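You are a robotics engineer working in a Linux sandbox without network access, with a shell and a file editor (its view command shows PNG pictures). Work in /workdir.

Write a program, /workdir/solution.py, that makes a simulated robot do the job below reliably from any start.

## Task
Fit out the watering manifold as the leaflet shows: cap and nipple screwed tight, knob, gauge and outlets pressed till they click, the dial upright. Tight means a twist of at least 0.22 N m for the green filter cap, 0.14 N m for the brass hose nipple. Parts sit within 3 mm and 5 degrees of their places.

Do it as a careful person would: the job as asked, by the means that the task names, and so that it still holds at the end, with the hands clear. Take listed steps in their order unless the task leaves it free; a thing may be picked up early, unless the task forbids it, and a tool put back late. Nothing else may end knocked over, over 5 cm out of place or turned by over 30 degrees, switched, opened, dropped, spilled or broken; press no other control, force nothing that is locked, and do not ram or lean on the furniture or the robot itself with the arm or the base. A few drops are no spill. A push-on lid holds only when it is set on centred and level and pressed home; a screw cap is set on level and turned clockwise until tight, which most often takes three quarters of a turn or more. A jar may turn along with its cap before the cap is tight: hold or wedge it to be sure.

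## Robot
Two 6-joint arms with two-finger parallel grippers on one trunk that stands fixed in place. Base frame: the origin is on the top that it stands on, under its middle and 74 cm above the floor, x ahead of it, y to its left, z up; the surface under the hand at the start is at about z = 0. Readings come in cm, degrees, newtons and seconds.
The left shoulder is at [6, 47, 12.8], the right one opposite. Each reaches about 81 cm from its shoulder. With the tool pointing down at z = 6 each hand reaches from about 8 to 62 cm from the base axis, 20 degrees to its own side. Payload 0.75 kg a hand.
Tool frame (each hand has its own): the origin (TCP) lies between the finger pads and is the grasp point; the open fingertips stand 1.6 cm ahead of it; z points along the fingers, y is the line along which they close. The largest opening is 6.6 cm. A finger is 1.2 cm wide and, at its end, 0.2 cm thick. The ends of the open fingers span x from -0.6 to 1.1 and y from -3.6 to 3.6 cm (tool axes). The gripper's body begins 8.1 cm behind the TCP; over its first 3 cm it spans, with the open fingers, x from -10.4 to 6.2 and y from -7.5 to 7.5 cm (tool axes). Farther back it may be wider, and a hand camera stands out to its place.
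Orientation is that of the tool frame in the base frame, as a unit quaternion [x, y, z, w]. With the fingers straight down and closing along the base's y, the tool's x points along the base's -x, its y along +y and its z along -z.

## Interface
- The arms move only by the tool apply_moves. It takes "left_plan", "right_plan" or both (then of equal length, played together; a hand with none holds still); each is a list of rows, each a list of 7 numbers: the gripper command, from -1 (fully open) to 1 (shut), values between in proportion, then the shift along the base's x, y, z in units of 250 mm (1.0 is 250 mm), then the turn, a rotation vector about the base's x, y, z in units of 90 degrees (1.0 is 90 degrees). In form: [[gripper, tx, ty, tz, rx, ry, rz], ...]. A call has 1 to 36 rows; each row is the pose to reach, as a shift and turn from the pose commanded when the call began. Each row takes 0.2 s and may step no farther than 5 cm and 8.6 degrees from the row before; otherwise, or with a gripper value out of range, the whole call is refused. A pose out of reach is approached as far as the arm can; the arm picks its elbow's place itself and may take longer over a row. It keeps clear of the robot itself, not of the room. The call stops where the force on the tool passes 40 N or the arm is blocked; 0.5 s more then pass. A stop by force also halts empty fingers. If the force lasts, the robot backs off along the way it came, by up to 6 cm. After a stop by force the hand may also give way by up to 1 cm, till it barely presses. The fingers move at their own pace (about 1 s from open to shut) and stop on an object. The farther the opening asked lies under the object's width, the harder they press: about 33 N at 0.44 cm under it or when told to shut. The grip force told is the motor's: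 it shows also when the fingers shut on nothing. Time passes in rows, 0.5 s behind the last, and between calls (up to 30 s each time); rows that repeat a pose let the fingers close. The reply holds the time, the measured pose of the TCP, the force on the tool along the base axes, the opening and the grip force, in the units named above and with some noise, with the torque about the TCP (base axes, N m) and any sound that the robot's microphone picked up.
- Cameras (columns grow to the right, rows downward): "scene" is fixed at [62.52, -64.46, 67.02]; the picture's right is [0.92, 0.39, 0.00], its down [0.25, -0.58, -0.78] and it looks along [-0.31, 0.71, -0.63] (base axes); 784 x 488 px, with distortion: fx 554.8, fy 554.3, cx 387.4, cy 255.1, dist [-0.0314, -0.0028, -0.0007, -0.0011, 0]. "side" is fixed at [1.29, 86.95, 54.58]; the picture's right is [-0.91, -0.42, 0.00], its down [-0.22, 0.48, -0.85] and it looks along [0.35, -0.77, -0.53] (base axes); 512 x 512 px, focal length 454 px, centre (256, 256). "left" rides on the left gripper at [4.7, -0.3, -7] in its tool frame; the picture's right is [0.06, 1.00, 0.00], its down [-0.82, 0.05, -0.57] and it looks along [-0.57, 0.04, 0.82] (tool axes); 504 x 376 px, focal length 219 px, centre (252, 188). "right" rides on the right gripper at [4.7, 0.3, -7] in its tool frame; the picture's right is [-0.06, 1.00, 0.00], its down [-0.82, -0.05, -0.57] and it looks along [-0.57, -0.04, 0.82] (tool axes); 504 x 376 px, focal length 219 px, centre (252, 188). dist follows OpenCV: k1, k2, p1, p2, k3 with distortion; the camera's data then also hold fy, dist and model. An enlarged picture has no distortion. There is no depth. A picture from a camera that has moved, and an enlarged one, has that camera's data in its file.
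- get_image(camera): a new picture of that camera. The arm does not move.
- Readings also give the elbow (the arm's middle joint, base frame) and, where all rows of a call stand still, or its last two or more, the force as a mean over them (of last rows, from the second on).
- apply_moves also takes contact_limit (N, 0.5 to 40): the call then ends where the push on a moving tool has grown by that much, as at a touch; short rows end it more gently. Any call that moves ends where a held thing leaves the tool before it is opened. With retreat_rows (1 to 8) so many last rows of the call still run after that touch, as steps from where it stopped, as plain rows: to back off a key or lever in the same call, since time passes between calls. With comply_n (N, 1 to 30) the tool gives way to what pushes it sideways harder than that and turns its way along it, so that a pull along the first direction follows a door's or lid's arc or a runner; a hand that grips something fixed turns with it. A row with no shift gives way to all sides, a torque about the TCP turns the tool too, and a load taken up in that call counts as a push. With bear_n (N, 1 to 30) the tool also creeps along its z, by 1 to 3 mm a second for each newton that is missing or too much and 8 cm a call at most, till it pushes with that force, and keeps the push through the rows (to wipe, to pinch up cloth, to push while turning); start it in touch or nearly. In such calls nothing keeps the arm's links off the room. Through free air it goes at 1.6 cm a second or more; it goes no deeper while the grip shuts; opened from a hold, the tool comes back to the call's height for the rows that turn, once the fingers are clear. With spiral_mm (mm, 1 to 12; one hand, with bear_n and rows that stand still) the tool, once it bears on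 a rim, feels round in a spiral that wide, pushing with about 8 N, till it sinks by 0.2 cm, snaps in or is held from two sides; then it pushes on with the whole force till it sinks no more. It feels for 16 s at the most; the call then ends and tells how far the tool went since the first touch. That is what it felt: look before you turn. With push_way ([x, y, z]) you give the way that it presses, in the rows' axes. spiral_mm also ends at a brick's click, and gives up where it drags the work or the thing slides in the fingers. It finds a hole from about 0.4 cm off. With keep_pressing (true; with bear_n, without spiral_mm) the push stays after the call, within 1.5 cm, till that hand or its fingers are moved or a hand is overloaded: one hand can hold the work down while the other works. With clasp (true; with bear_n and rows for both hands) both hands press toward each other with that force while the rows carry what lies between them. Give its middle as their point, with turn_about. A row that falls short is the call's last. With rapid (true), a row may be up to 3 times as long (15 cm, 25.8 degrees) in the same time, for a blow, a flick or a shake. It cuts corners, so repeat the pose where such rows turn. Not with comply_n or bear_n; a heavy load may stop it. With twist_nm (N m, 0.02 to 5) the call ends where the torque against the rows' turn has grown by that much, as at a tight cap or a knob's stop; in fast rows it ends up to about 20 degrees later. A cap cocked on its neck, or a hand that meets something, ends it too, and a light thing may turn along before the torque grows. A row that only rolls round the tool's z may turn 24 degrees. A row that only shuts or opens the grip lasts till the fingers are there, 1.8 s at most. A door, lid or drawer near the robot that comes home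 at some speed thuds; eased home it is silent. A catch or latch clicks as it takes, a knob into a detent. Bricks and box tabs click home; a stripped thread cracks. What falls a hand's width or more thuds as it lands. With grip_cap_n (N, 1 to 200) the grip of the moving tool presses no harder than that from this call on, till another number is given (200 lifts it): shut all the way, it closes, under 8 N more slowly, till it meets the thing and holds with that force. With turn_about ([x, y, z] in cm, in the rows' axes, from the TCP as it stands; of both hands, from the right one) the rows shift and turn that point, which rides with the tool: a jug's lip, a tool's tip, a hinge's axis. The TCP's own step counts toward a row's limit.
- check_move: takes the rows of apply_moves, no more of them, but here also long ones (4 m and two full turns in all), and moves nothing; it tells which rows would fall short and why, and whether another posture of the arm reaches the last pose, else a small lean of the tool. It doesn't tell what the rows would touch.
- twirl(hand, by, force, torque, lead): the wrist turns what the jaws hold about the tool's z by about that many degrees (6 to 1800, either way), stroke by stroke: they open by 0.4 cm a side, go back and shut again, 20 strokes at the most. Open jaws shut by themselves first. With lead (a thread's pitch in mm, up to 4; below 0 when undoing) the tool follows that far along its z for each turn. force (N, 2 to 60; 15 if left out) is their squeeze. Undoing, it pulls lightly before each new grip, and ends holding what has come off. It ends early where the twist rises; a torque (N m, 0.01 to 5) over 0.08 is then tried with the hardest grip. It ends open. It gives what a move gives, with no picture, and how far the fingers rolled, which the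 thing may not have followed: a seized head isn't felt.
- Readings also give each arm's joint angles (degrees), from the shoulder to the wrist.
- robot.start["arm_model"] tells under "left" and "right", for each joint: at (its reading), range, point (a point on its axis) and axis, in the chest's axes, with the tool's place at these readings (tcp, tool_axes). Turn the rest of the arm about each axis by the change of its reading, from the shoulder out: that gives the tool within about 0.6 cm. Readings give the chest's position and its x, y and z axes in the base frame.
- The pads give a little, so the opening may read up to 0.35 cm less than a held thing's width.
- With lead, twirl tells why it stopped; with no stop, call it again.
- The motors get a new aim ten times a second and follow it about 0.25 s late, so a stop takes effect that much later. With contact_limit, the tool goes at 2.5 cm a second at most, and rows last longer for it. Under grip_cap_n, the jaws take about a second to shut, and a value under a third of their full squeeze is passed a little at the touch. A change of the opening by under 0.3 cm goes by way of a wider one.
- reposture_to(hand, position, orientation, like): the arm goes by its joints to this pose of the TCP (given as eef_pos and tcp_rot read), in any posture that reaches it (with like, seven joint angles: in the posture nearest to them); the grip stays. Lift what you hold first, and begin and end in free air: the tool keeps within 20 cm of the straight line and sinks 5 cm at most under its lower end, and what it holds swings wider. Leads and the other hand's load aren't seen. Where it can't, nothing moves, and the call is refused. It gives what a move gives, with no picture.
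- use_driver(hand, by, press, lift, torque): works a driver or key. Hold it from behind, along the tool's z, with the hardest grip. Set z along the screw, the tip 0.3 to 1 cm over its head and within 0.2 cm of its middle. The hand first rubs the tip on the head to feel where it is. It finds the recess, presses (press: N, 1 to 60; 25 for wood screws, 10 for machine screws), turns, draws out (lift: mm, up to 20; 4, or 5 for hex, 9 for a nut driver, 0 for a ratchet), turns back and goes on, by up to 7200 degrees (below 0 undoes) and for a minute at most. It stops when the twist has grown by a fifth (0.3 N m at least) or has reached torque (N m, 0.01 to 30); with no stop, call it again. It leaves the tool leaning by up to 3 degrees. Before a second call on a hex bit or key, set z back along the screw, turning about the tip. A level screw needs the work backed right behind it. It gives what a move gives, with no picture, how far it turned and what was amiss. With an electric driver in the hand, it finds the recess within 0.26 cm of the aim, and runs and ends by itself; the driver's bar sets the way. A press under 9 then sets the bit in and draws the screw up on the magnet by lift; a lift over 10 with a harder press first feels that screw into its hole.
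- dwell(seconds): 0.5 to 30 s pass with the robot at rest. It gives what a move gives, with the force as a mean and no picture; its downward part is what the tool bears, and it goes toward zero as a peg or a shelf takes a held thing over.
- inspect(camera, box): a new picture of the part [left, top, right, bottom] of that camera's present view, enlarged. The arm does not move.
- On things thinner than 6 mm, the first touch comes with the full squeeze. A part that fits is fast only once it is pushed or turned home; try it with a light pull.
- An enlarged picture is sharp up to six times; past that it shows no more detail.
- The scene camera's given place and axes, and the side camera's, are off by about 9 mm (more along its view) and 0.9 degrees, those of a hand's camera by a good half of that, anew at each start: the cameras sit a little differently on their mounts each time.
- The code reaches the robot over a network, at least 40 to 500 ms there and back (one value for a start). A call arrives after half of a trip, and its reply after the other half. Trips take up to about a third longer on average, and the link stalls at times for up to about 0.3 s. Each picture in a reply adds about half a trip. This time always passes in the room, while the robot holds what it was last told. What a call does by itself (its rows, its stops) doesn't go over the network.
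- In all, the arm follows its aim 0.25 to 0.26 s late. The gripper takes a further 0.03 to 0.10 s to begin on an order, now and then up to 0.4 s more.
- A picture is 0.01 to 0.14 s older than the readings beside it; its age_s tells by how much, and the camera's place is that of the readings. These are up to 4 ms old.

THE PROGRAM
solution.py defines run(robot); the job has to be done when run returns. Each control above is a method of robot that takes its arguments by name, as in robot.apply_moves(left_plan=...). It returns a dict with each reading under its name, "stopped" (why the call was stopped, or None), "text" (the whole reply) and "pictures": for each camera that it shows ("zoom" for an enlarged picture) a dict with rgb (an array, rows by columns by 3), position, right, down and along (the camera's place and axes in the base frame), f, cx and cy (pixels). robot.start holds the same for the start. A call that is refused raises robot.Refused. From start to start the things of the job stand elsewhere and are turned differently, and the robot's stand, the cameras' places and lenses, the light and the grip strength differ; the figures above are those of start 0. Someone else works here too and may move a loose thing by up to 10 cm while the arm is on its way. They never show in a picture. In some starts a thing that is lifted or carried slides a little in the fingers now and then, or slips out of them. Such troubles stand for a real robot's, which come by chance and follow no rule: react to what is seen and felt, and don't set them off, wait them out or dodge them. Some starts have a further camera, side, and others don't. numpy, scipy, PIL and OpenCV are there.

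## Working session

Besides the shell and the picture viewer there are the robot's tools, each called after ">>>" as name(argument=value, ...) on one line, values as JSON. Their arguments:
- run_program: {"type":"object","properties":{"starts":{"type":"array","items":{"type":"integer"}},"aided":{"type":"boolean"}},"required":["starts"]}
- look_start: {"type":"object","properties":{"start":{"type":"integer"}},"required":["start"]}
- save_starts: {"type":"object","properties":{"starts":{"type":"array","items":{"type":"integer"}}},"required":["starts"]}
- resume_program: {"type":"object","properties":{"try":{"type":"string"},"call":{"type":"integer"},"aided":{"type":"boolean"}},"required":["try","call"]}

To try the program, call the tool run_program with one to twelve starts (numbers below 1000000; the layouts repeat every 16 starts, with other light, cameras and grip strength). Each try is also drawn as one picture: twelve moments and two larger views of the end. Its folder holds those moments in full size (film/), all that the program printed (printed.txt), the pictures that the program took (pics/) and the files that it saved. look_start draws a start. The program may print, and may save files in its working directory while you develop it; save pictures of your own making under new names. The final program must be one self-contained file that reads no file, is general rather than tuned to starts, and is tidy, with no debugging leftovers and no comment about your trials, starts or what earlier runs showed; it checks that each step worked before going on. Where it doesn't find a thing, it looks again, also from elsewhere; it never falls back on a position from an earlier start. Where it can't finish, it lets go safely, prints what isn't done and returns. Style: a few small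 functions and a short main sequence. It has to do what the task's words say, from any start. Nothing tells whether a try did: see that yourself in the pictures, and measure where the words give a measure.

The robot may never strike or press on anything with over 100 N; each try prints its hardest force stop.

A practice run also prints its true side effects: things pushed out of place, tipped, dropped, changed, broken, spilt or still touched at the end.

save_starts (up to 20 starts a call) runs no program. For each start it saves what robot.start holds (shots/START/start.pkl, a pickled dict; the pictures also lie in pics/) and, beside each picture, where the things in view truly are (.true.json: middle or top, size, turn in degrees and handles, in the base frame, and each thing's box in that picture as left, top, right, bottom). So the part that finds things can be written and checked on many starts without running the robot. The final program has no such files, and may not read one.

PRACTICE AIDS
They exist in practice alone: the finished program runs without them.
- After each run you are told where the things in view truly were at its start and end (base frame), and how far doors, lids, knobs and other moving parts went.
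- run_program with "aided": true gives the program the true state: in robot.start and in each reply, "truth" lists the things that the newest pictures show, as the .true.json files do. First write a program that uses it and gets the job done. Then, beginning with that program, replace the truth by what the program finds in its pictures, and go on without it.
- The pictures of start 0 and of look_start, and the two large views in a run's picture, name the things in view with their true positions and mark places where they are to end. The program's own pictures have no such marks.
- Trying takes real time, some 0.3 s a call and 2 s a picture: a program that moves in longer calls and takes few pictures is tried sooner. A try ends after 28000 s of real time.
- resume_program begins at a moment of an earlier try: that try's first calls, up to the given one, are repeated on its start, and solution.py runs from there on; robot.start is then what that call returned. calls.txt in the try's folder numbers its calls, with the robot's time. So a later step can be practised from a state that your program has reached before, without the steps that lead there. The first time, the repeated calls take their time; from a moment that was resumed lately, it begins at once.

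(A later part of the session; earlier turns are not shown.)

>>> run_program(starts=[104,105,106,107,108,109,110,111])

```text
start 104: the program ran to its end; ended at 1169 s after 628 calls; force stops 0; side effects: none; picture: runs/032_start104/film.png
truly, at the start (base frame, cm): yellow filter screen middle [14.7, 28.0, 2.9], turned 43.0 degrees; orange seal ring middle [40.5, 45.7, 0.3], turned 143.0 degrees; green filter cap middle [35.8, 40.3, 2.0], turned -126.0 degrees; brass hose nipple middle [31.7, -2.1, 2.9], turned 123.0 degrees; black tap knob middle [46.8, 16.5, 1.7], turned 129.0 degrees; pressure gauge middle [46.0, -4.0, 2.0], turned -5.0 degrees; white blanking plug middle [37.8, -23.2, 1.5], turned -174.0 degrees; white blanking plug middle [13.8, -10.6, 1.5], turned 106.0 degrees; red dripper middle [59.1, -35.3, 2.1], turned 68.0 degrees; red dripper middle [41.6, -18.8, 2.9], turned -67.0 degrees; red dripper middle [46.9, -23.4, 2.1], turned 40.0 degrees; blue mister middle [32.9, -35.9, 4.2], turned -82.0 degrees; blue mister middle [37.3, -29.6, 4.2], turned -82.0 degrees; blue mister middle [38.1, -35.1, 4.2], turned -82.0 degrees; outlet block middle [30.0, -33.4, 0.9], turned -82.0 degrees; manifold leaflet middle [62.4, -2.8, 13.3], turned -89.0 degrees
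truly, at the end (base frame, cm): yellow filter screen middle [36.5, 5.4, 5.9], turned 42.0 degrees; orange seal ring middle [36.4, 5.5, 5.5], turned 126.0 degrees; green filter cap middle [36.5, 5.4, 7.7], turned -73.0 degrees; brass hose nipple middle [36.5, 16.2, 6.7], turned 149.0 degrees; black tap knob middle [36.5, 11.2, 5.9], turned -19.0 degrees; pressure gauge middle [36.5, -0.6, 6.2], turned -90.0 degrees; white blanking plug middle [39.5, -9.4, 5.7], turned 144.0 degrees; white blanking plug middle [33.5, -13.6, 5.7], turned 105.0 degrees; red dripper middle [33.5, -17.8, 6.3], turned 129.0 degrees; red dripper middle [33.5, -5.2, 6.3], turned -23.0 degrees; red dripper middle [33.5, -9.4, 6.3], turned 115.0 degrees; blue mister middle [39.5, -17.8, 7.8], turned -8.0 degrees; blue mister middle [39.5, -5.2, 7.8], turned -82.0 degrees; blue mister middle [39.5, -13.6, 7.8], turned -82.0 degrees; eye nut middle [26.5, -51.5, 1.8], turned 0.0 degrees; dark slat middle [33.0, -55.5, 0.8], turned -92.0 degrees
knob: the knob was not gripped
The manifold is fitted out.

start 105: the program ran to its end; ended at 1027 s after 565 calls; force stops 0; side effects: none; picture: runs/032_start105/film.png
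truly, at the start (base frame, cm): yellow filter screen middle [25.1, 24.3, 2.9], turned -97.0 degrees; orange seal ring middle [21.1, 41.3, 0.3], turned -23.0 degrees; green filter cap middle [43.4, 16.2, 2.0], turned 82.0 degrees; brass hose nipple middle [16.6, 9.6, 2.1], turned -108.0 degrees; black tap knob middle [19.1, 15.6, 1.7], turned -28.0 degrees; pressure gauge middle [54.6, 30.0, 2.0], turned 17.0 degrees; white blanking plug middle [8.1, -12.2, 1.5], turned 153.0 degrees; white blanking plug middle [13.8, -13.4, 1.5], turned 86.0 degrees; red dripper middle [45.4, -33.3, 2.1], turned 8.0 degrees; red dripper middle [43.4, 1.9, 2.1], turned -58.0 degrees; red dripper middle [47.9, -28.5, 2.1], turned 168.0 degrees; blue mister middle [35.9, -26.9, 4.2], turned -88.0 degrees; blue mister middle [41.0, -21.1, 4.2], turned -88.0 degrees; blue mister middle [41.1, -26.7, 4.2], turned -88.0 degrees; outlet block middle [33.3, -24.2, 0.9], turned -88.0 degrees; fitting block middle [36.5, 34.5, 0.9], turned -90.0 degrees
truly, at the end (base frame, cm): yellow filter screen middle [31.5, 10.4, 5.9], turned -101.0 degrees; orange seal ring middle [31.4, 10.4, 5.5], turned -7.0 degrees; green filter cap middle [31.5, 10.4, 7.7], turned 1.0 degrees; brass hose nipple middle [31.5, 21.2, 6.7], turned -122.0 degrees; black tap knob middle [31.5, 16.2, 5.9], turned -88.0 degrees; pressure gauge middle [31.5, 4.4, 6.2], turned -90.0 degrees; white blanking plug middle [28.5, -8.6, 5.7], turned 153.0 degrees; white blanking plug middle [34.5, -4.4, 5.7], turned 86.0 degrees; red dripper middle [28.5, -4.4, 6.3], turned 67.0 degrees; red dripper middle [28.5, -0.2, 6.3], turned 17.0 degrees; red dripper middle [28.5, -12.8, 6.3], turned -132.0 degrees; blue mister middle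 [34.5, -0.2, 7.8], turned -88.0 degrees; blue mister middle [34.5, -8.6, 7.8], turned -88.0 degrees; blue mister middle [34.5, -12.8, 7.8], turned -148.0 degrees; dark slat middle [33.2, -50.1, 0.8], turned -89.0 degrees; dark slat middle [28.0, -50.5, 0.8], turned -92.0 degrees
The manifold is fitted out.

start 106: the program ran to its end; ended at 1216 s after 633 calls; force stops 0; side effects: none; picture: runs/032_start106/film.png
truly, at the start (base frame, cm): yellow filter screen middle [7.4, 34.3, 2.9], turned 67.0 degrees; orange seal ring middle [30.6, 25.8, 0.3], turned -29.0 degrees; green filter cap middle [21.4, 4.5, 2.0], turned -167.0 degrees; brass hose nipple middle [58.9, 31.2, 1.3], turned 16.0 degrees; black tap knob middle [16.3, 15.1, 1.7], turned -164.0 degrees; pressure gauge middle [34.9, 12.2, 2.8], turned -117.0 degrees; white blanking plug middle [20.3, -19.0, 1.5], turned -121.0 degrees; white blanking plug middle [10.9, -29.4, 1.5], turned -27.0 degrees; red dripper middle [31.1, -18.1, 2.9], turned 30.0 degrees; red dripper middle [51.8, -34.6, 2.1], turned 172.0 degrees; red dripper middle [32.0, -49.8, 2.1], turned 153.0 degrees; blue mister middle [36.9, -35.9, 4.2], turned -83.0 degrees; blue mister middle [41.4, -29.8, 4.2], turned -83.0 degrees; blue mister middle [42.0, -35.3, 4.2], turned -83.0 degrees; outlet block middle [33.9, -33.4, 0.9], turned -83.0 degrees; manifold leaflet middle [58.1, -5.0, 13.3], turned -91.0 degrees
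truly, at the end (base frame, cm): yellow filter screen middle [31.5, 0.4, 5.9], turned 153.0 degrees; orange seal ring middle [31.4, 0.4, 5.5], turned -30.0 degrees; green filter cap middle [31.5, 0.4, 7.7], turned -176.0 degrees; brass hose nipple middle [31.5, 11.2, 6.7], turned 25.0 degrees; black tap knob middle [31.5, 6.2, 5.9], turned -59.0 degrees; pressure gauge middle [31.5, -5.6, 6.2], turned -90.0 degrees; white blanking plug middle [34.5, -14.4, 5.7], turned -122.0 degrees; white blanking plug middle [28.5, -18.6, 5.7], turned -31.0 degrees; red dripper middle [28.5, -10.2, 6.3], turned 45.0 degrees; red dripper middle [28.5, -22.8, 6.3], turned -144.0 degrees; red dripper middle [28.5, -14.4, 6.3], turned -57.0 degrees; blue mister middle [34.5, -10.2, 7.8], turned -82.0 degrees; blue mister middle [34.5, -18.6, 7.8], turned -83.0 degrees; blue mister middle [34.5, -22.8, 7.8], turned -7.0 degrees; eye nut middle [21.5, -56.5, 1.8], turned 0.0 degrees; dark slat middle [33.2, -60.1, 0.8], turned -89.0 degrees
The manifold is fitted out.

start 107: the program ran to its end; ended at 1086 s after 580 calls; force stops 0; side effects: none; picture: runs/032_start107/film.png
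truly, at the start (base frame, cm): yellow filter screen middle [46.9, 31.8, 2.9], turned -82.0 degrees; orange seal ring middle [17.4, -4.0, 0.3], turned 93.0 degrees; green filter cap middle [27.2, 35.3, 2.0], turned -91.0 degrees; brass hose nipple middle [40.3, 16.6, 3.9], turned 148.0 degrees; black tap knob middle [45.8, 1.9, 1.7], turned -165.0 degrees; pressure gauge middle [22.1, 17.5, 2.0], turned 172.0 degrees; white blanking plug middle [18.6, -16.0, 1.5], turned 171.0 degrees; white blanking plug middle [5.5, -24.7, 1.5], turned 122.0 degrees; red dripper middle [44.3, -22.6, 0.9], turned 171.0 degrees; red dripper middle [43.5, -4.5, 2.1], turned 111.0 degrees; red dripper middle [14.4, -26.9, 2.1], turned 8.0 degrees; blue mister middle [43.0, -42.1, 4.2], turned -97.0 degrees; blue mister middle [48.8, -37.1, 4.2], turned -97.0 degrees; blue mister middle [48.1, -42.7, 4.2], turned -97.0 degrees; fitting block middle [34.4, 21.2, 0.9], turned -93.0 degrees; manifold leaflet middle [59.1, -7.3, 13.3], turned -90.0 degrees
truly, at the end (base frame, cm): yellow filter screen middle [31.5, 0.4, 5.9], turned -76.0 degrees; orange seal ring middle [31.5, 0.5, 5.5], turned -179.0 degrees; green filter cap middle [31.5, 0.4, 7.7], turned -99.0 degrees; brass hose nipple middle [31.5, 11.2, 6.7], turned 147.0 degrees; black tap knob middle [31.5, 6.2, 5.9], turned 120.0 degrees; pressure gauge middle [31.5, -5.6, 6.2], turned -90.0 degrees; white blanking plug middle [34.5, -14.4, 5.7], turned 170.0 degrees; white blanking plug middle [28.5, -18.6, 5.7], turned 122.0 degrees; red dripper middle [28.5, -14.4, 6.3], turned 15.0 degrees; red dripper middle [28.5, -10.2, 6.3], turned 141.0 degrees; red dripper middle [28.5, -22.8, 6.3], turned 50.0 degrees; blue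 mister middle [34.5, -10.2, 7.8], turned -97.0 degrees; blue mister middle [34.5, -22.8, 7.8], turned -39.0 degrees; blue mister middle [34.5, -18.6, 7.8], turned -98.0 degrees; eye nut middle [21.5, -56.5, 1.8], turned 0.0 degrees; dark slat middle [33.2, -60.1, 0.8], turned -89.0 degrees
cap: the cap was not seen on its seat
The manifold is fitted out.

start 108: the program ran to its end; ended at 1180 s after 636 calls; force stops 0; side effects: none; picture: runs/032_start108/film.png
truly, at the start (base frame, cm): yellow filter screen middle [19.5, 26.1, 2.9], turned 42.0 degrees; orange seal ring middle [32.3, 49.9, 0.3], turned 10.0 degrees; green filter cap middle [16.3, 19.6, 2.0], turned -96.0 degrees; brass hose nipple middle [49.1, 34.4, 2.1], turned 136.0 degrees; black tap knob middle [23.1, 33.5, 1.7], turned 58.0 degrees; pressure gauge middle [43.1, 2.9, 2.0], turned 106.0 degrees; white blanking plug middle [44.6, -11.6, 1.5], turned -160.0 degrees; white blanking plug middle [10.4, -31.6, 1.5], turned -6.0 degrees; red dripper middle [25.3, -6.9, 2.1], turned 146.0 degrees; red dripper middle [40.6, -15.0, 2.1], turned -161.0 degrees; red dripper middle [41.6, -7.6, 2.1], turned -155.0 degrees; blue mister middle [35.3, -32.1, 4.2], turned -102.0 degrees; blue mister middle [41.6, -27.7, 4.2], turned -102.0 degrees; blue mister middle [40.4, -33.2, 4.2], turned -102.0 degrees; fitting block middle [36.5, 34.5, 0.9], turned -90.0 degrees; manifold leaflet middle [59.6, 4.5, 13.3], turned -89.0 degrees
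truly, at the end (base frame, cm): yellow filter screen middle [31.5, 10.4, 5.9], turned 40.0 degrees; orange seal ring middle [31.5, 10.5, 5.5], turned 8.0 degrees; green filter cap middle [31.5, 10.4, 7.7], turned -102.0 degrees; brass hose nipple middle [31.5, 21.2, 6.7], turned 136.0 degrees; black tap knob middle [31.5, 16.2, 5.9], turned -2.0 degrees; pressure gauge middle [31.5, 4.4, 6.2], turned -91.0 degrees; white blanking plug middle [28.5, -8.6, 5.7], turned 92.0 degrees; white blanking plug middle [34.5, -4.4, 5.7], turned -65.0 degrees; red dripper middle [28.5, -0.2, 6.3], turned 176.0 degrees; red dripper middle [28.5, -4.4, 6.3], turned -86.0 degrees; red dripper middle [28.5, -12.8, 6.3], turned -76.0 degrees; blue mister middle [34.5, -0.2, 7.8], turned -102.0 degrees; blue mister middle [34.5, -12.8, 7.8], turned -28.0 degrees; blue mister middle [34.5, -8.6, 7.8], turned -102.0 degrees; dark slat middle [28.0, -50.5, 0.8], turned -92.0 degrees; dark slat middle [33.2, -50.1, 0.8], turned -89.0 degrees
plug: the plug had been moved
The manifold is fitted out.

start 109: the program ran to its end; ended at 1402 s after 665 calls; force stops 0; side effects: none; picture: runs/032_start109/film.png
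truly, at the start (base frame, cm): yellow filter screen middle [22.3, 16.0, 2.9], turned 13.0 degrees; orange seal ring middle [22.1, 0.4, 0.3], turned 35.0 degrees; green filter cap middle [45.8, 14.1, 2.4], turned -99.0 degrees; brass hose nipple middle [28.6, 12.2, 2.1], turned -86.0 degrees; black tap knob middle [46.5, 26.0, 1.7], turned -17.0 degrees; pressure gauge middle [18.9, 37.7, 2.0], turned 19.0 degrees; white blanking plug middle [48.0, -31.5, 1.5], turned 40.0 degrees; white blanking plug middle [34.5, -36.1, 1.5], turned -157.0 degrees; red dripper middle [31.5, -2.0, 2.9], turned 156.0 degrees; red dripper middle [16.9, 7.1, 2.1], turned -132.0 degrees; red dripper middle [22.5, -9.3, 2.1], turned -4.0 degrees; blue mister middle [42.4, -22.6, 4.2], turned -86.0 degrees; blue mister middle [47.2, -16.7, 4.2], turned -86.0 degrees; blue mister middle [47.6, -22.3, 4.2], turned -86.0 degrees; outlet block middle [39.6, -20.0, 0.9], turned -86.0 degrees; fitting block middle [41.5, 39.5, 0.9], turned -90.0 degrees
truly, at the end (base frame, cm): yellow filter screen middle [36.5, 15.5, 5.9], turned 14.0 degrees; orange seal ring middle [36.5, 15.3, 5.5], turned 34.0 degrees; green filter cap middle [36.5, 15.4, 7.7], turned -43.0 degrees; brass hose nipple middle [36.5, 26.2, 6.7], turned -86.0 degrees; black tap knob middle [36.5, 21.2, 5.9], turned -127.0 degrees; pressure gauge middle [36.5, 9.4, 6.2], turned -90.0 degrees; white blanking plug middle [33.5, -3.6, 5.7], turned 37.0 degrees; white blanking plug middle [39.5, 0.6, 5.7], turned -88.0 degrees; red dripper middle [33.5, 4.8, 6.3], turned 171.0 degrees; red dripper middle [33.5, -7.8, 6.3], turned -70.0 degrees; red dripper middle [33.5, 0.6, 6.3], turned 71.0 degrees; blue mister middle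 [39.5, 4.8, 7.8], turned -42.0 degrees; blue mister middle [39.5, -3.6, 7.8], turned -86.0 degrees; blue mister middle [39.5, -7.8, 7.8], turned -11.0 degrees; eye nut middle [26.5, -48.5, 1.8], turned 0.0 degrees; dark slat middle [33.0, -45.5, 0.8], turned -92.0 degrees
The manifold is fitted out.

start 110: the program ran to its end; ended at 1052 s after 553 calls; force stops 0; side effects: none; picture: runs/032_start110/film.png
truly, at the start (base frame, cm): yellow filter screen middle [12.0, 35.4, 2.9], turned 19.0 degrees; orange seal ring middle [17.9, 2.9, 0.3], turned -7.0 degrees; green filter cap middle [21.5, 13.1, 2.0], turned -59.0 degrees; brass hose nipple middle [20.4, 22.9, 2.1], turned -62.0 degrees; black tap knob middle [50.5, 32.7, 1.7], turned 17.0 degrees; pressure gauge middle [44.0, 17.3, 2.0], turned 117.0 degrees; white blanking plug middle [19.3, -24.7, 1.5], turned -81.0 degrees; white blanking plug middle [19.9, -8.8, 1.5], turned 28.0 degrees; red dripper middle [42.9, -14.9, 2.1], turned 79.0 degrees; red dripper middle [9.9, -1.4, 2.1], turned -100.0 degrees; red dripper middle [24.3, -22.8, 2.1], turned -2.0 degrees; blue mister middle [42.4, -32.8, 4.2], turned -116.0 degrees; blue mister middle [49.5, -30.0, 4.2], turned -116.0 degrees; blue mister middle [47.1, -35.0, 4.2], turned -116.0 degrees; outlet block middle [41.3, -29.1, 0.9], turned -116.0 degrees; fitting block middle [36.5, 34.5, 0.9], turned -90.0 degrees
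truly, at the end (base frame, cm): orange seal ring middle [31.5, 10.4, 5.5], turned 2.0 degrees; green filter cap middle [31.5, 10.4, 7.7], turned -52.0 degrees; brass hose nipple middle [31.5, 21.2, 6.7], turned -63.0 degrees; black tap knob middle [31.5, 16.2, 5.9], turned 12.0 degrees; pressure gauge middle [31.5, 4.4, 6.2], turned -91.0 degrees; white blanking plug middle [28.5, -8.6, 5.7], turned -82.0 degrees; white blanking plug middle [34.5, -4.4, 5.7], turned 28.0 degrees; red dripper middle [28.5, -4.4, 6.3], turned 154.0 degrees; red dripper middle [28.5, -12.8, 6.3], turned -41.0 degrees; red dripper middle [28.5, -0.2, 6.3], turned 12.0 degrees; blue mister middle [34.5, -0.2, 7.8], turned -117.0 degrees; blue mister middle [34.5, -12.8, 7.8], turned -60.0 degrees; blue mister middle [34.5, -8.6, 7.8], turned -120.0 degrees; dark slat middle [33.2, -50.1, 0.8], turned -89.0 degrees; dark slat middle [28.0, -50.5, 0.8], turned -92.0 degrees; dark slat middle [38.4, -50.5, 0.8], turned -91.0 degrees
The manifold is fitted out.

start 111: the program ran to its end; ended at 1308 s after 577 calls; force stops 0; side effects: none; picture: runs/032_start111/film.png
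truly, at the start (base frame, cm): yellow filter screen middle [24.7, 15.3, 2.9], turned 164.0 degrees; orange seal ring middle [60.5, 43.3, 0.3], turned -162.0 degrees; green filter cap middle [49.8, 29.1, 2.0], turned -29.0 degrees; brass hose nipple middle [20.1, 39.1, 2.1], turned -92.0 degrees; black tap knob middle [32.2, 55.8, 1.7], turned -108.0 degrees; pressure gauge middle [47.1, 14.0, 2.0], turned 2.0 degrees; white blanking plug middle [27.1, -15.7, 1.5], turned -101.0 degrees; white blanking plug middle [12.2, -16.2, 1.5], turned -109.0 degrees; red dripper middle [23.9, 9.4, 2.1], turned 25.0 degrees; red dripper middle [41.9, -2.9, 2.9], turned 146.0 degrees; red dripper middle [22.7, -2.0, 2.1], turned -59.0 degrees; blue mister middle [43.8, -19.7, 4.2], turned -90.0 degrees; blue mister middle [49.0, -14.1, 4.2], turned -90.0 degrees; blue mister middle [49.0, -19.7, 4.2], turned -90.0 degrees; outlet block middle [41.2, -16.9, 0.9], turned -90.0 degrees; manifold leaflet middle [64.4, 14.0, 13.3], turned -90.0 degrees
truly, at the end (base frame, cm): yellow filter screen middle [36.6, 20.4, 5.9], turned 168.0 degrees; orange seal ring middle [36.5, 20.4, 5.5], turned 33.0 degrees; green filter cap middle [36.5, 20.4, 7.7], turned 96.0 degrees; brass hose nipple middle [36.5, 31.2, 6.7], turned -61.0 degrees; black tap knob middle [36.5, 26.2, 5.9], turned 101.0 degrees; pressure gauge middle [36.5, 14.4, 6.2], turned -91.0 degrees; white blanking plug middle [39.5, 5.6, 5.7], turned -56.0 degrees; white blanking plug middle [33.5, 1.4, 5.7], turned -124.0 degrees; red dripper middle [33.5, 5.6, 6.3], turned -49.0 degrees; red dripper middle [33.5, 9.8, 6.3], turned 175.0 degrees; red dripper middle [33.5, -2.8, 6.3], turned -134.0 degrees; blue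 mister middle [39.5, 9.8, 7.8], turned -13.0 degrees; blue mister middle [39.5, 1.4, 7.8], turned -75.0 degrees; blue mister middle [39.5, -2.8, 7.8], turned -31.0 degrees; eye nut middle [26.5, -43.5, 1.8], turned 0.0 degrees; slat basket floor middle [36.5, -60.0, 4.9], turned -90.0 degrees
The manifold is fitted out.
```

```bash
cd /workdir; md5sum solution.py dev/final_a.py runs/03[12]_*/solution.py | awk '{print $1}' | sort | uniq -c; for d in runs/03[12]_*; do echo "$d: $(tr '\n' '|' < $d/printed.txt)"; done; ls runs/032_start110/pics | sort -n | sed -n '36,75p' | tr '\n' ' '; echo; ls runs/032_start110/film; sed -n '95,135p' runs/032_start110/calls.txt | tr '\n' ';'
```

```text
     18 6d8498ac95d717e17f65d16ee0578bb2
runs/031_start100: The manifold is fitted out.|
runs/031_start101: cap: the cap had been moved|The manifold is fitted out.|
runs/031_start102: The manifold is fitted out.|
runs/031_start103: The manifold is fitted out.|
runs/031_start96: The manifold is fitted out.|
runs/031_start97: The manifold is fitted out.|
runs/031_start98: The manifold is fitted out.|
runs/031_start99: The manifold is fitted out.|
runs/032_start104: knob: the knob was not gripped|The manifold is fitted out.|
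runs/032_start105: The manifold is fitted out.|
runs/032_start106: The manifold is fitted out.|
runs/032_start107: cap: the cap was not seen on its seat|The manifold is fitted out.|
runs/032_start108: plug: the plug had been moved|The manifold is fitted out.|
runs/032_start109: The manifold is fitted out.|
runs/032_start110: The manifold is fitted out.|
runs/032_start111: The manifold is fitted out.|
037_right.png 039_right.json 039_right.png 042_right.json 042_right.png 046_right.json 046_right.png 048_right.json 048_right.png 051_right.json 051_right.png 053_right.json 053_right.png 055_right.json 055_right.png 058_right.json 058_right.png 060_right.json 060_right.png 063_right.json 063_right.png 065_right.json 065_right.png 070_left.json 070_left.png 073_left.json 073_left.png 075_left.json 075_left.png 077_left.json 077_left.png 080_left.json 080_left.png 082_left.json 082_left.png 084_left.json 084_left.png 087_left.json 087_left.png 089_left.json 
00_0s.png
01_32s.png
02_80s.png
03_107s.png
04_194s.png
05_243s.png
06_353s.png
07_439s.png
08_615s.png
09_762s.png
10_994s.png
11_1052s.png
95 198.5 s get_image;96 201.1 s apply_moves;97 202.5 s apply_moves;98 204.1 s apply_moves;99 204.3 s get_image;100 204.7 s inspect;101 209.4 s apply_moves;102 209.6 s inspect;103 217.7 s apply_moves;104 217.9 s inspect;105 228.4 s apply_moves;106 230.3 s apply_moves;107 230.6 s inspect;108 233.2 s apply_moves;109 234.9 s apply_moves;110 235.9 s apply_moves;111 237.0 s apply_moves;112 239.6 s apply_moves;113 242.8 s apply_moves;114 243.0 s inspect;115 245.5 s apply_moves;116 245.7 s inspect;117 246.3 s get_image;118 248.6 s apply_moves;119 250.5 s apply_moves;120 250.7 s inspect;121 251.5 s get_image;122 252.7 s apply_moves;123 256.2 s apply_moves;124 257.6 s apply_moves;125 259.4 s apply_moves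;126 259.6 s get_image;127 260.0 s inspect;128 264.7 s apply_moves;129 264.9 s inspect;130 268.7 s apply_moves;131 268.9 s inspect;132 275.4 s apply_moves;133 277.4 s apply_moves;134 277.6 s inspect;135 280.3 s apply_moves;
```

View /workdir/runs/032_start110/film.png

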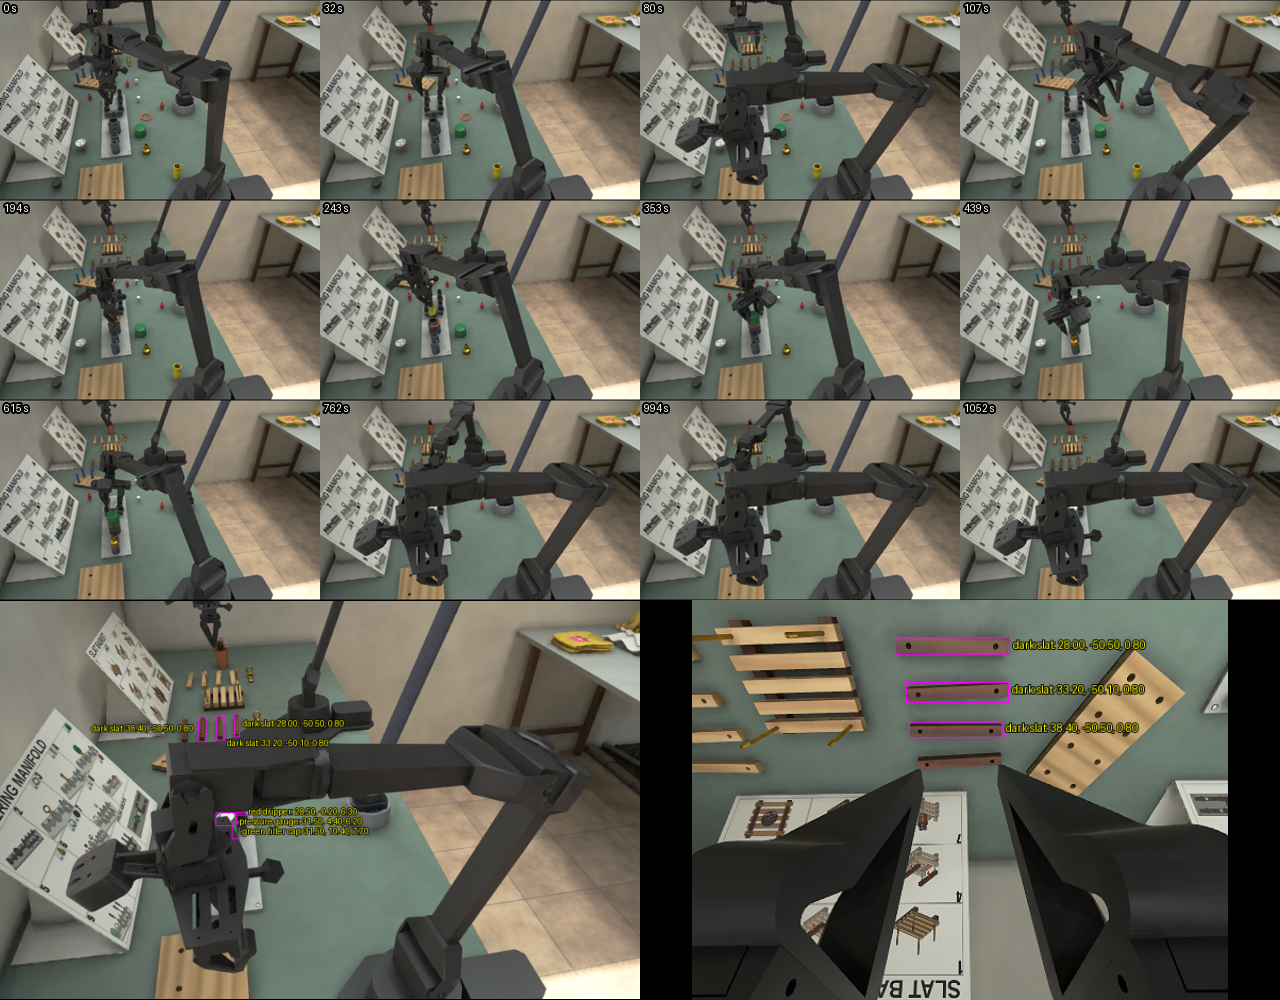

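```bash
cd /workdir; cat > dev/m2.py <<'EOF'
import sys,glob,os,cv2,numpy as np,re
def sheet(run,lo,hi,out,cols=5,w=300):
    fs=sorted((f for f in glob.glob(f'/workdir/runs/{run}/pics/*.png') if lo<=int(os.path.basename(f).split('_')[0])<=hi),key=lambda f:int(os.path.basename(f).split('_')[0]))
    ims=[]
    for f in fs:
        im=cv2.resize(cv2.imread(f),(w,w*3//4),interpolation=cv2.INTER_AREA); cv2.putText(im,os.path.basename(f)[:-4],(4,16),0,.55,(0,255,255),2); ims.append(im)
    while len(ims)%cols: ims.append(ims[0]*0)
    cv2.imwrite(out,np.vstack([np.hstack(ims[i:i+cols]) for i in range(0,len(ims),cols)])); print(out,len(fs))
if __name__=='__main__': sheet(sys.argv[1],int(sys.argv[2]),int(sys.argv[3]),sys.argv[4],*map(int,sys.argv[5:]))
EOF
for r in 032_start110 032_start107 032_start104; do echo $r; ls runs/$r/pics/*.png | xargs -n1 basename | sort -n | sed 's/.png//; s/_zoom/z/; s/_left/L/; s/_right/R/' | tr '\n' ' ' | cut -c1-1150; echo; done
```

```text
032_start110
000L 000R 000_scene 000_side 005z 007z 008L 011L 013L 016L 018L 021L 026z 028z 029R 032R 034R 037R 039R 042R 046R 048R 051R 053R 055R 058R 060R 063R 065R 070L 073L 075L 077L 080L 082L 084L 087L 089L 092z 094z 098z 106z 108z 109L 114z 115L 119L 121z 123z 126z 130z 138z 140z 141L 144z 145L 151L 152z 154z 156z 160z 168z 170z 171L 173z 174L 176z 177L 218L 219z 221z 224z 227z 234z 236z 237L 240z 241L 292L 293z 296z 298z 301z 309z 312z 313L 317z 318L 323z 324L 330L 331z 334z 336z 339z 346z 349z 350L 352z 353L 359L 360z 363z 365z 369z 375z 377z 378R 384z 385R 390R 391z 394z 396z 399z 406z 408z 409R 416z 417R 423R 424z 426z 428z 431z 438z 440z 441R 445z 446R 452R 453z 455z 457z 460z 469z 471z 472R 475z 476R 482R 483z 485z 489z 493z 499z 501z 502R 506z 507R 514R 515z 517z 519z 522z 528z 530z 531R 535z 536R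 542R 543z 545z 547z 550z 556z 558z 559R 564z 565R 572R 573z 575z 577z 580z 586z 588z 589R 593z 594R 601R 602z 

032_start107
000L 000R 000_scene 000_side 005z 007z 008L 011L 014L 016L 019L 022L 027z 030z 031R 033R 036R 038R 041R 044R 048R 050R 053R 055R 057R 060R 062R 065R 067R 072L 075L 077L 079L 082L 084L 086L 089L 091L 095z 098z 103z 114z 116z 117L 123z 124L 128z 129L 134z 135L 139L 140z 143z 145z 149z 155z 158z 159L 163z 164L 170L 171z 173z 175z 179z 186z 189z 190L 197z 198L 250L 251z 257z 259z 262z 265z 268z 274z 276z 277L 279z 280L 327L 328z 330z 332z 335z 341z 344z 345L 347z 348L 354L 355z 357z 359z 363z 371z 373z 375z 376L 384z 385L 388z 389L 395L 396z 399z 401z 405z 411z 413z 414R 419z 420R 426R 427z 429z 432z 435z 441z 443z 444R 448z 449R 455R 456z 458z 461z 464z 470z 472z 473R 478z 479R 483z 484R 491R 492z 494z 496z 500z 506z 508z 509R 513z 514R 520R 521z 523z 525z 529z 535z 537z 538R 542z 543R 549R 550z 552z 554z 558z 564z 566z 567R 569z 570R 575R 576z 578z 580z 583z 590z 592z 593R 595z 596R 602R 603z 605z 607z 610z 616z 618z 619R 625z 626R 632R 633z 

032_start104
000L 000R 000_scene 000_side 005z 007z 008L 011L 013L 016L 018L 021L 026z 028z 029R 032R 034R 037R 039R 042R 046R 048R 051R 053R 055R 058R 060R 063R 065R 070L 073L 075L 078L 080L 082L 085L 087L 089L 092z 094z 098z 109z 111z 112L 115z 116L 121L 122z 124z 127z 130z 137z 139z 140L 144z 145L 150L 151z 154z 156z 160z 167z 169z 170L 172z 173L 224L 225z 229z 231z 236z 243z 245z 246L 249z 250L 297L 298z 300z 302z 305z 314z 316z 320L 322L 324L 326L 328L 330L 332L 334L 336L 340R 343R 345R 347R 349R 351R 353R 355R 357R 361z 363z 366z 374z 383z 385z 390z 397z 405z 408z 412z 418z 420z 421L 424z 425L 431L 432z 435z 437z 440z 446z 448z 449R 452z 453R 459R 460z 462z 464z 467z 474z 476z 477R 479z 480R 482z 483R 489R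 490z 492z 494z 497z 503z 505z 506R 508z 509R 515R 516z 518z 520z 524z 530z 532z 533R 535z 536R 542R 543z 545z 547z 550z 557z 559z 560R 562z 563R 565z 566R 572R 573z 575z 577z 580z 588z 590z 591R 593z 594R 600R 601z 603z 605z 608z 615z 617z 618R 620z 621R 627R 628z 630z 632z 635z 641z 643z 644R 646z 647R 652R 653z 655z 657z 661z 667z 669z 670R 672z 673R 679R 680z 
```

```bash
cd /workdir; python3 dev/m2.py 032_start110 144 173 tmp/s110.png 5 280; python3 dev/m2.py 032_start107 170 262 tmp/s107.png 5 280; python3 dev/m2.py 032_start104 298 322 tmp/s104a.png 4 330; python3 dev/m2.py 032_start104 361 432 tmp/s104b.png 6 230
```

```text
tmp/s110.png 11
tmp/s107.png 15
tmp/s104a.png 8
tmp/s104b.png 18
```

View /workdir/tmp/s110.png

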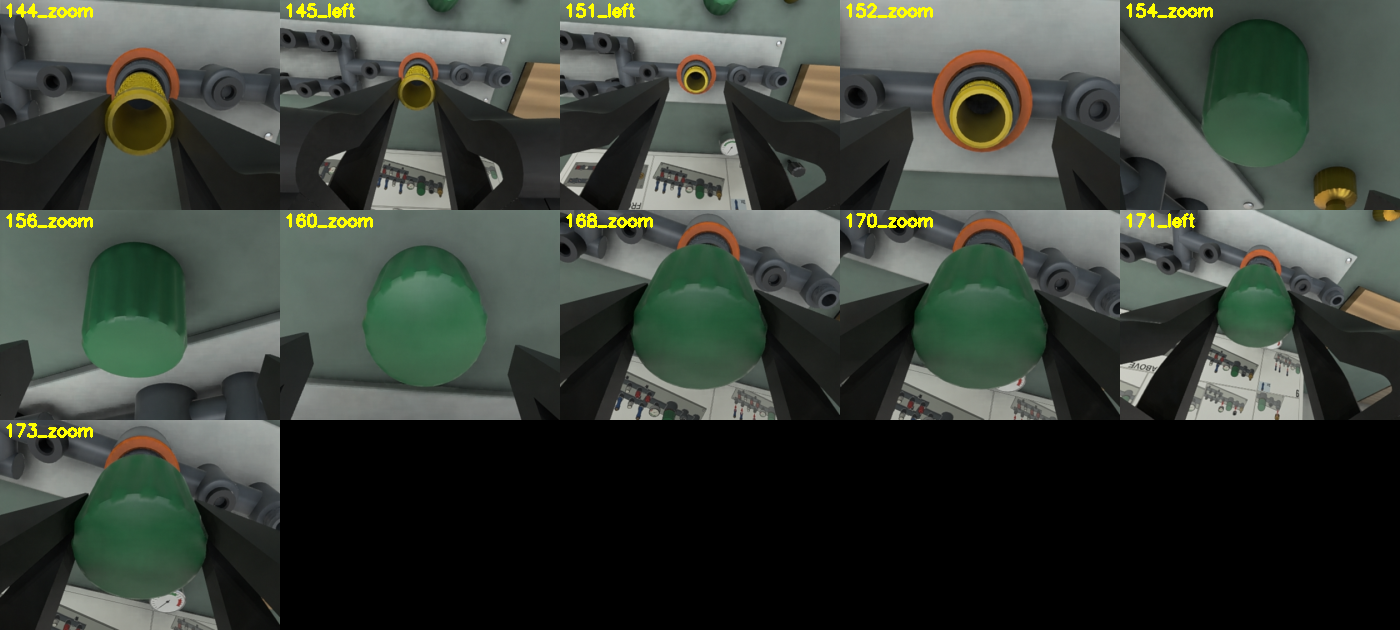

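View /workdir/tmp/s107.png

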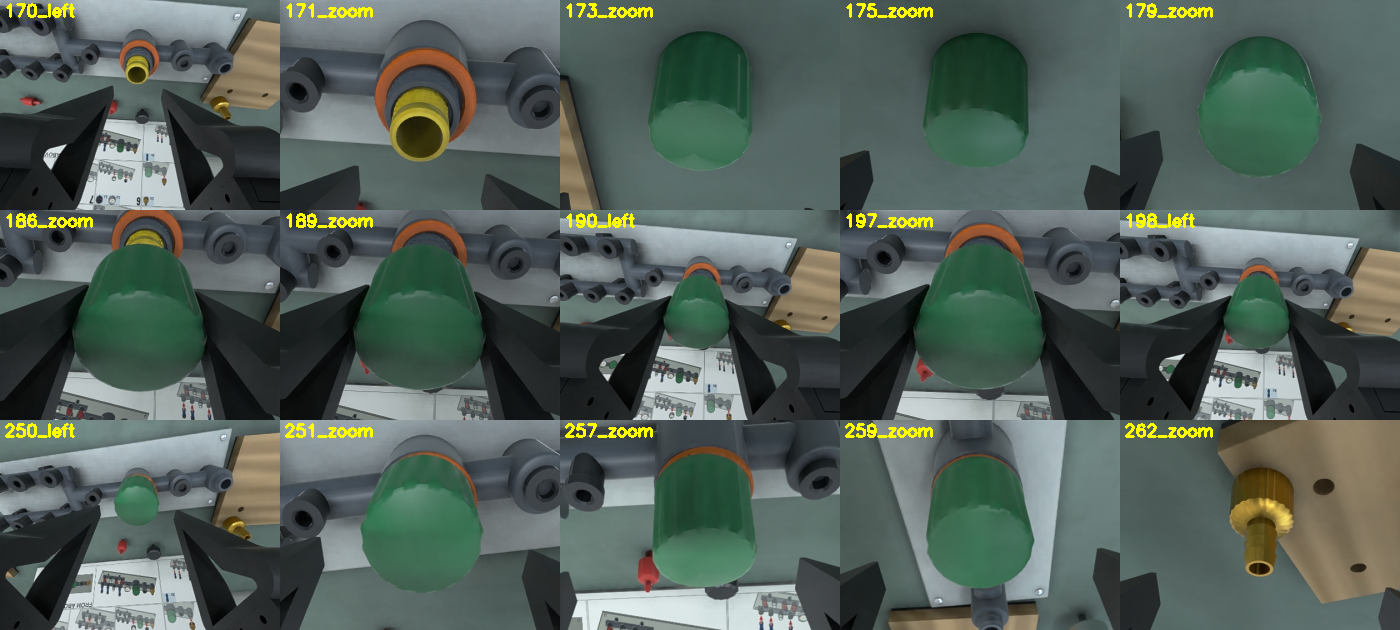

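View /workdir/tmp/s104a.png

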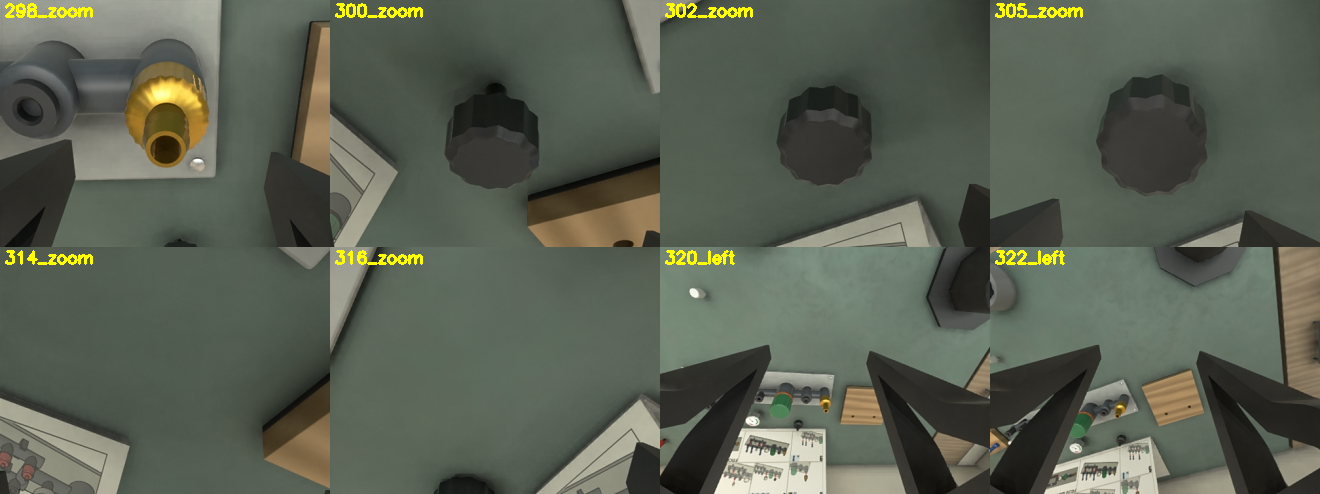

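View /workdir/tmp/s104b.png

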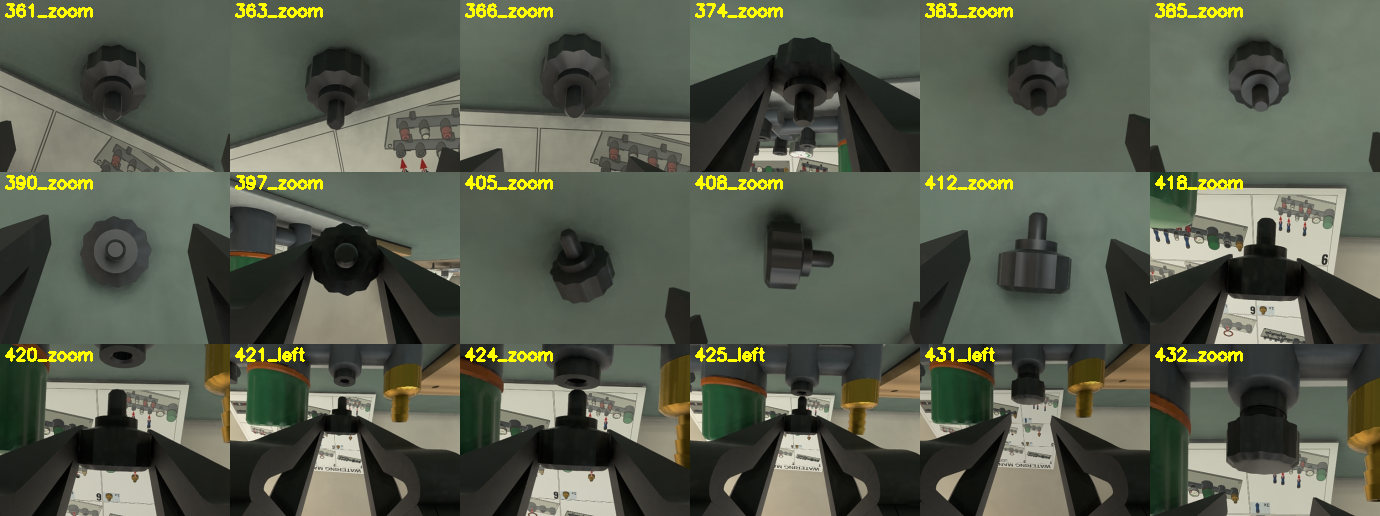

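```bash
cd /workdir; for r in 031_start101 032_start108; do echo $r; ls runs/$r/pics/*.png | xargs -n1 basename | sort -n | sed 's/.png//; s/_zoom/z/; s/_left/L/; s/_right/R/' | tr '\n' ' ' | cut -c195-800; echo; done; python3 dev/unused.py; grep -n -i -E 'say\(|truth|#dev|open\(|pickle|trial|start [0-9]' solution.py; grep -n 'print(' solution.py; tail -18 solution.py; md5sum solution.py
```

```text
031_start101
089L 093z 095z 099z 110z 113z 114L 116z 117L 122L 123z 125z 128z 131z 138z 140z 141L 145z 146L 151L 152z 155z 157z 161z 165z 167z 171z 179z 186z 189z 193z 200z 202z 203L 206z 207L 253L 254z 256z 259z 262z 269z 272z 273L 275z 276L 327L 328z 330z 332z 336L 338L 340L 342L 344L 346L 348L 350L 352L 356R 359R 361R 363R 365R 367R 369R 371R 373R 377z 379z 382z 388z 390z 391L 393z 394L 401L 402z 404z 406z 409z 416z 418z 419L 423z 424L 430L 431z 433z 435z 438z 445z 447z 448L 455z 456L 458z 459L 465L 466z 469z 471z 475z 483z 485z 486R 489z 490R 495R 496z 498z 500z 505z 513z 515z 516L 518z 519L 521z 522L 528L 5

032_start108
090L 093z 095z 099z 107z 109z 110L 117z 118L 123L 124z 126z 128z 132z 139z 141z 142L 145z 146L 152L 153z 155z 157z 161z 169z 171z 172L 175z 176L 224L 225z 227z 229z 232z 243z 245z 246L 249z 250L 301L 302z 304z 306z 310z 316z 318z 319L 324z 325L 327z 328L 335L 336z 339z 341z 346z 352z 354z 355L 360z 361L 368L 369z 372z 374z 377z 382z 384z 387z 396z 398z 399R 403z 404R 409R 410z 412z 414z 418R 420R 422R 424R 426R 428R 430R 432R 434R 438L 440L 442L 444L 447L 449L 451L 453L 455L 458z 460z 464z 470z 477z 479z 484z 490z 492z 493R 499z 500R 506R 507z 510z 512z 515z 522z 524z 525R 527z 528R 534R 535z 537z 5

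long search 29
long fit 38
undefined []
1652:            print(f'{hold.part.kind}: {trouble}')
1670:            print(f'{step[0]}: {trouble}')
1703:        print(f'Stopped: {trouble}')
1704:    print('Not done: ' + ', '.join(kind for kind, _, _ in undone) if undone else 'The manifold is fitted out.')
                if do_step(bench, step):
                    undone.remove(step)


def run(robot):
    bench, undone = Bench(robot), list(STEPS)
    try:
        for arm in bench.arms:
            calibrate(bench, arm)
        for step in STEPS:
            if not (step in FILTER_STEPS and step != undone[0]) and do_step(bench, step):
                undone.remove(step)
            press_again(bench, undone)
        for arm in bench.arms:
            bench.park(arm)
    except Trouble as trouble:
        print(f'Stopped: {trouble}')
    print('Not done: ' + ', '.join(kind for kind, _, _ in undone) if undone else 'The manifold is fitted out.')
6d8498ac95d717e17f65d16ee0578bb2  solution.py
```

```bash
cd /workdir; python3 dev/m2.py 031_start101 155 207 tmp/s101.png 5 260; python3 dev/m2.py 032_start108 372 414 tmp/s108a.png 5 260; python3 dev/m2.py 032_start108 458 507 tmp/s108b.png 5 260; python3 - <<'EOF'
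import cv2,numpy as np
cv2.imwrite('/workdir/tmp/s108.png',np.vstack([cv2.imread('/workdir/tmp/s108%s.png'%k) for k in 'ab']))
EOF
```

```text
tmp/s101.png 15
tmp/s108a.png 15
tmp/s108b.png 14
```

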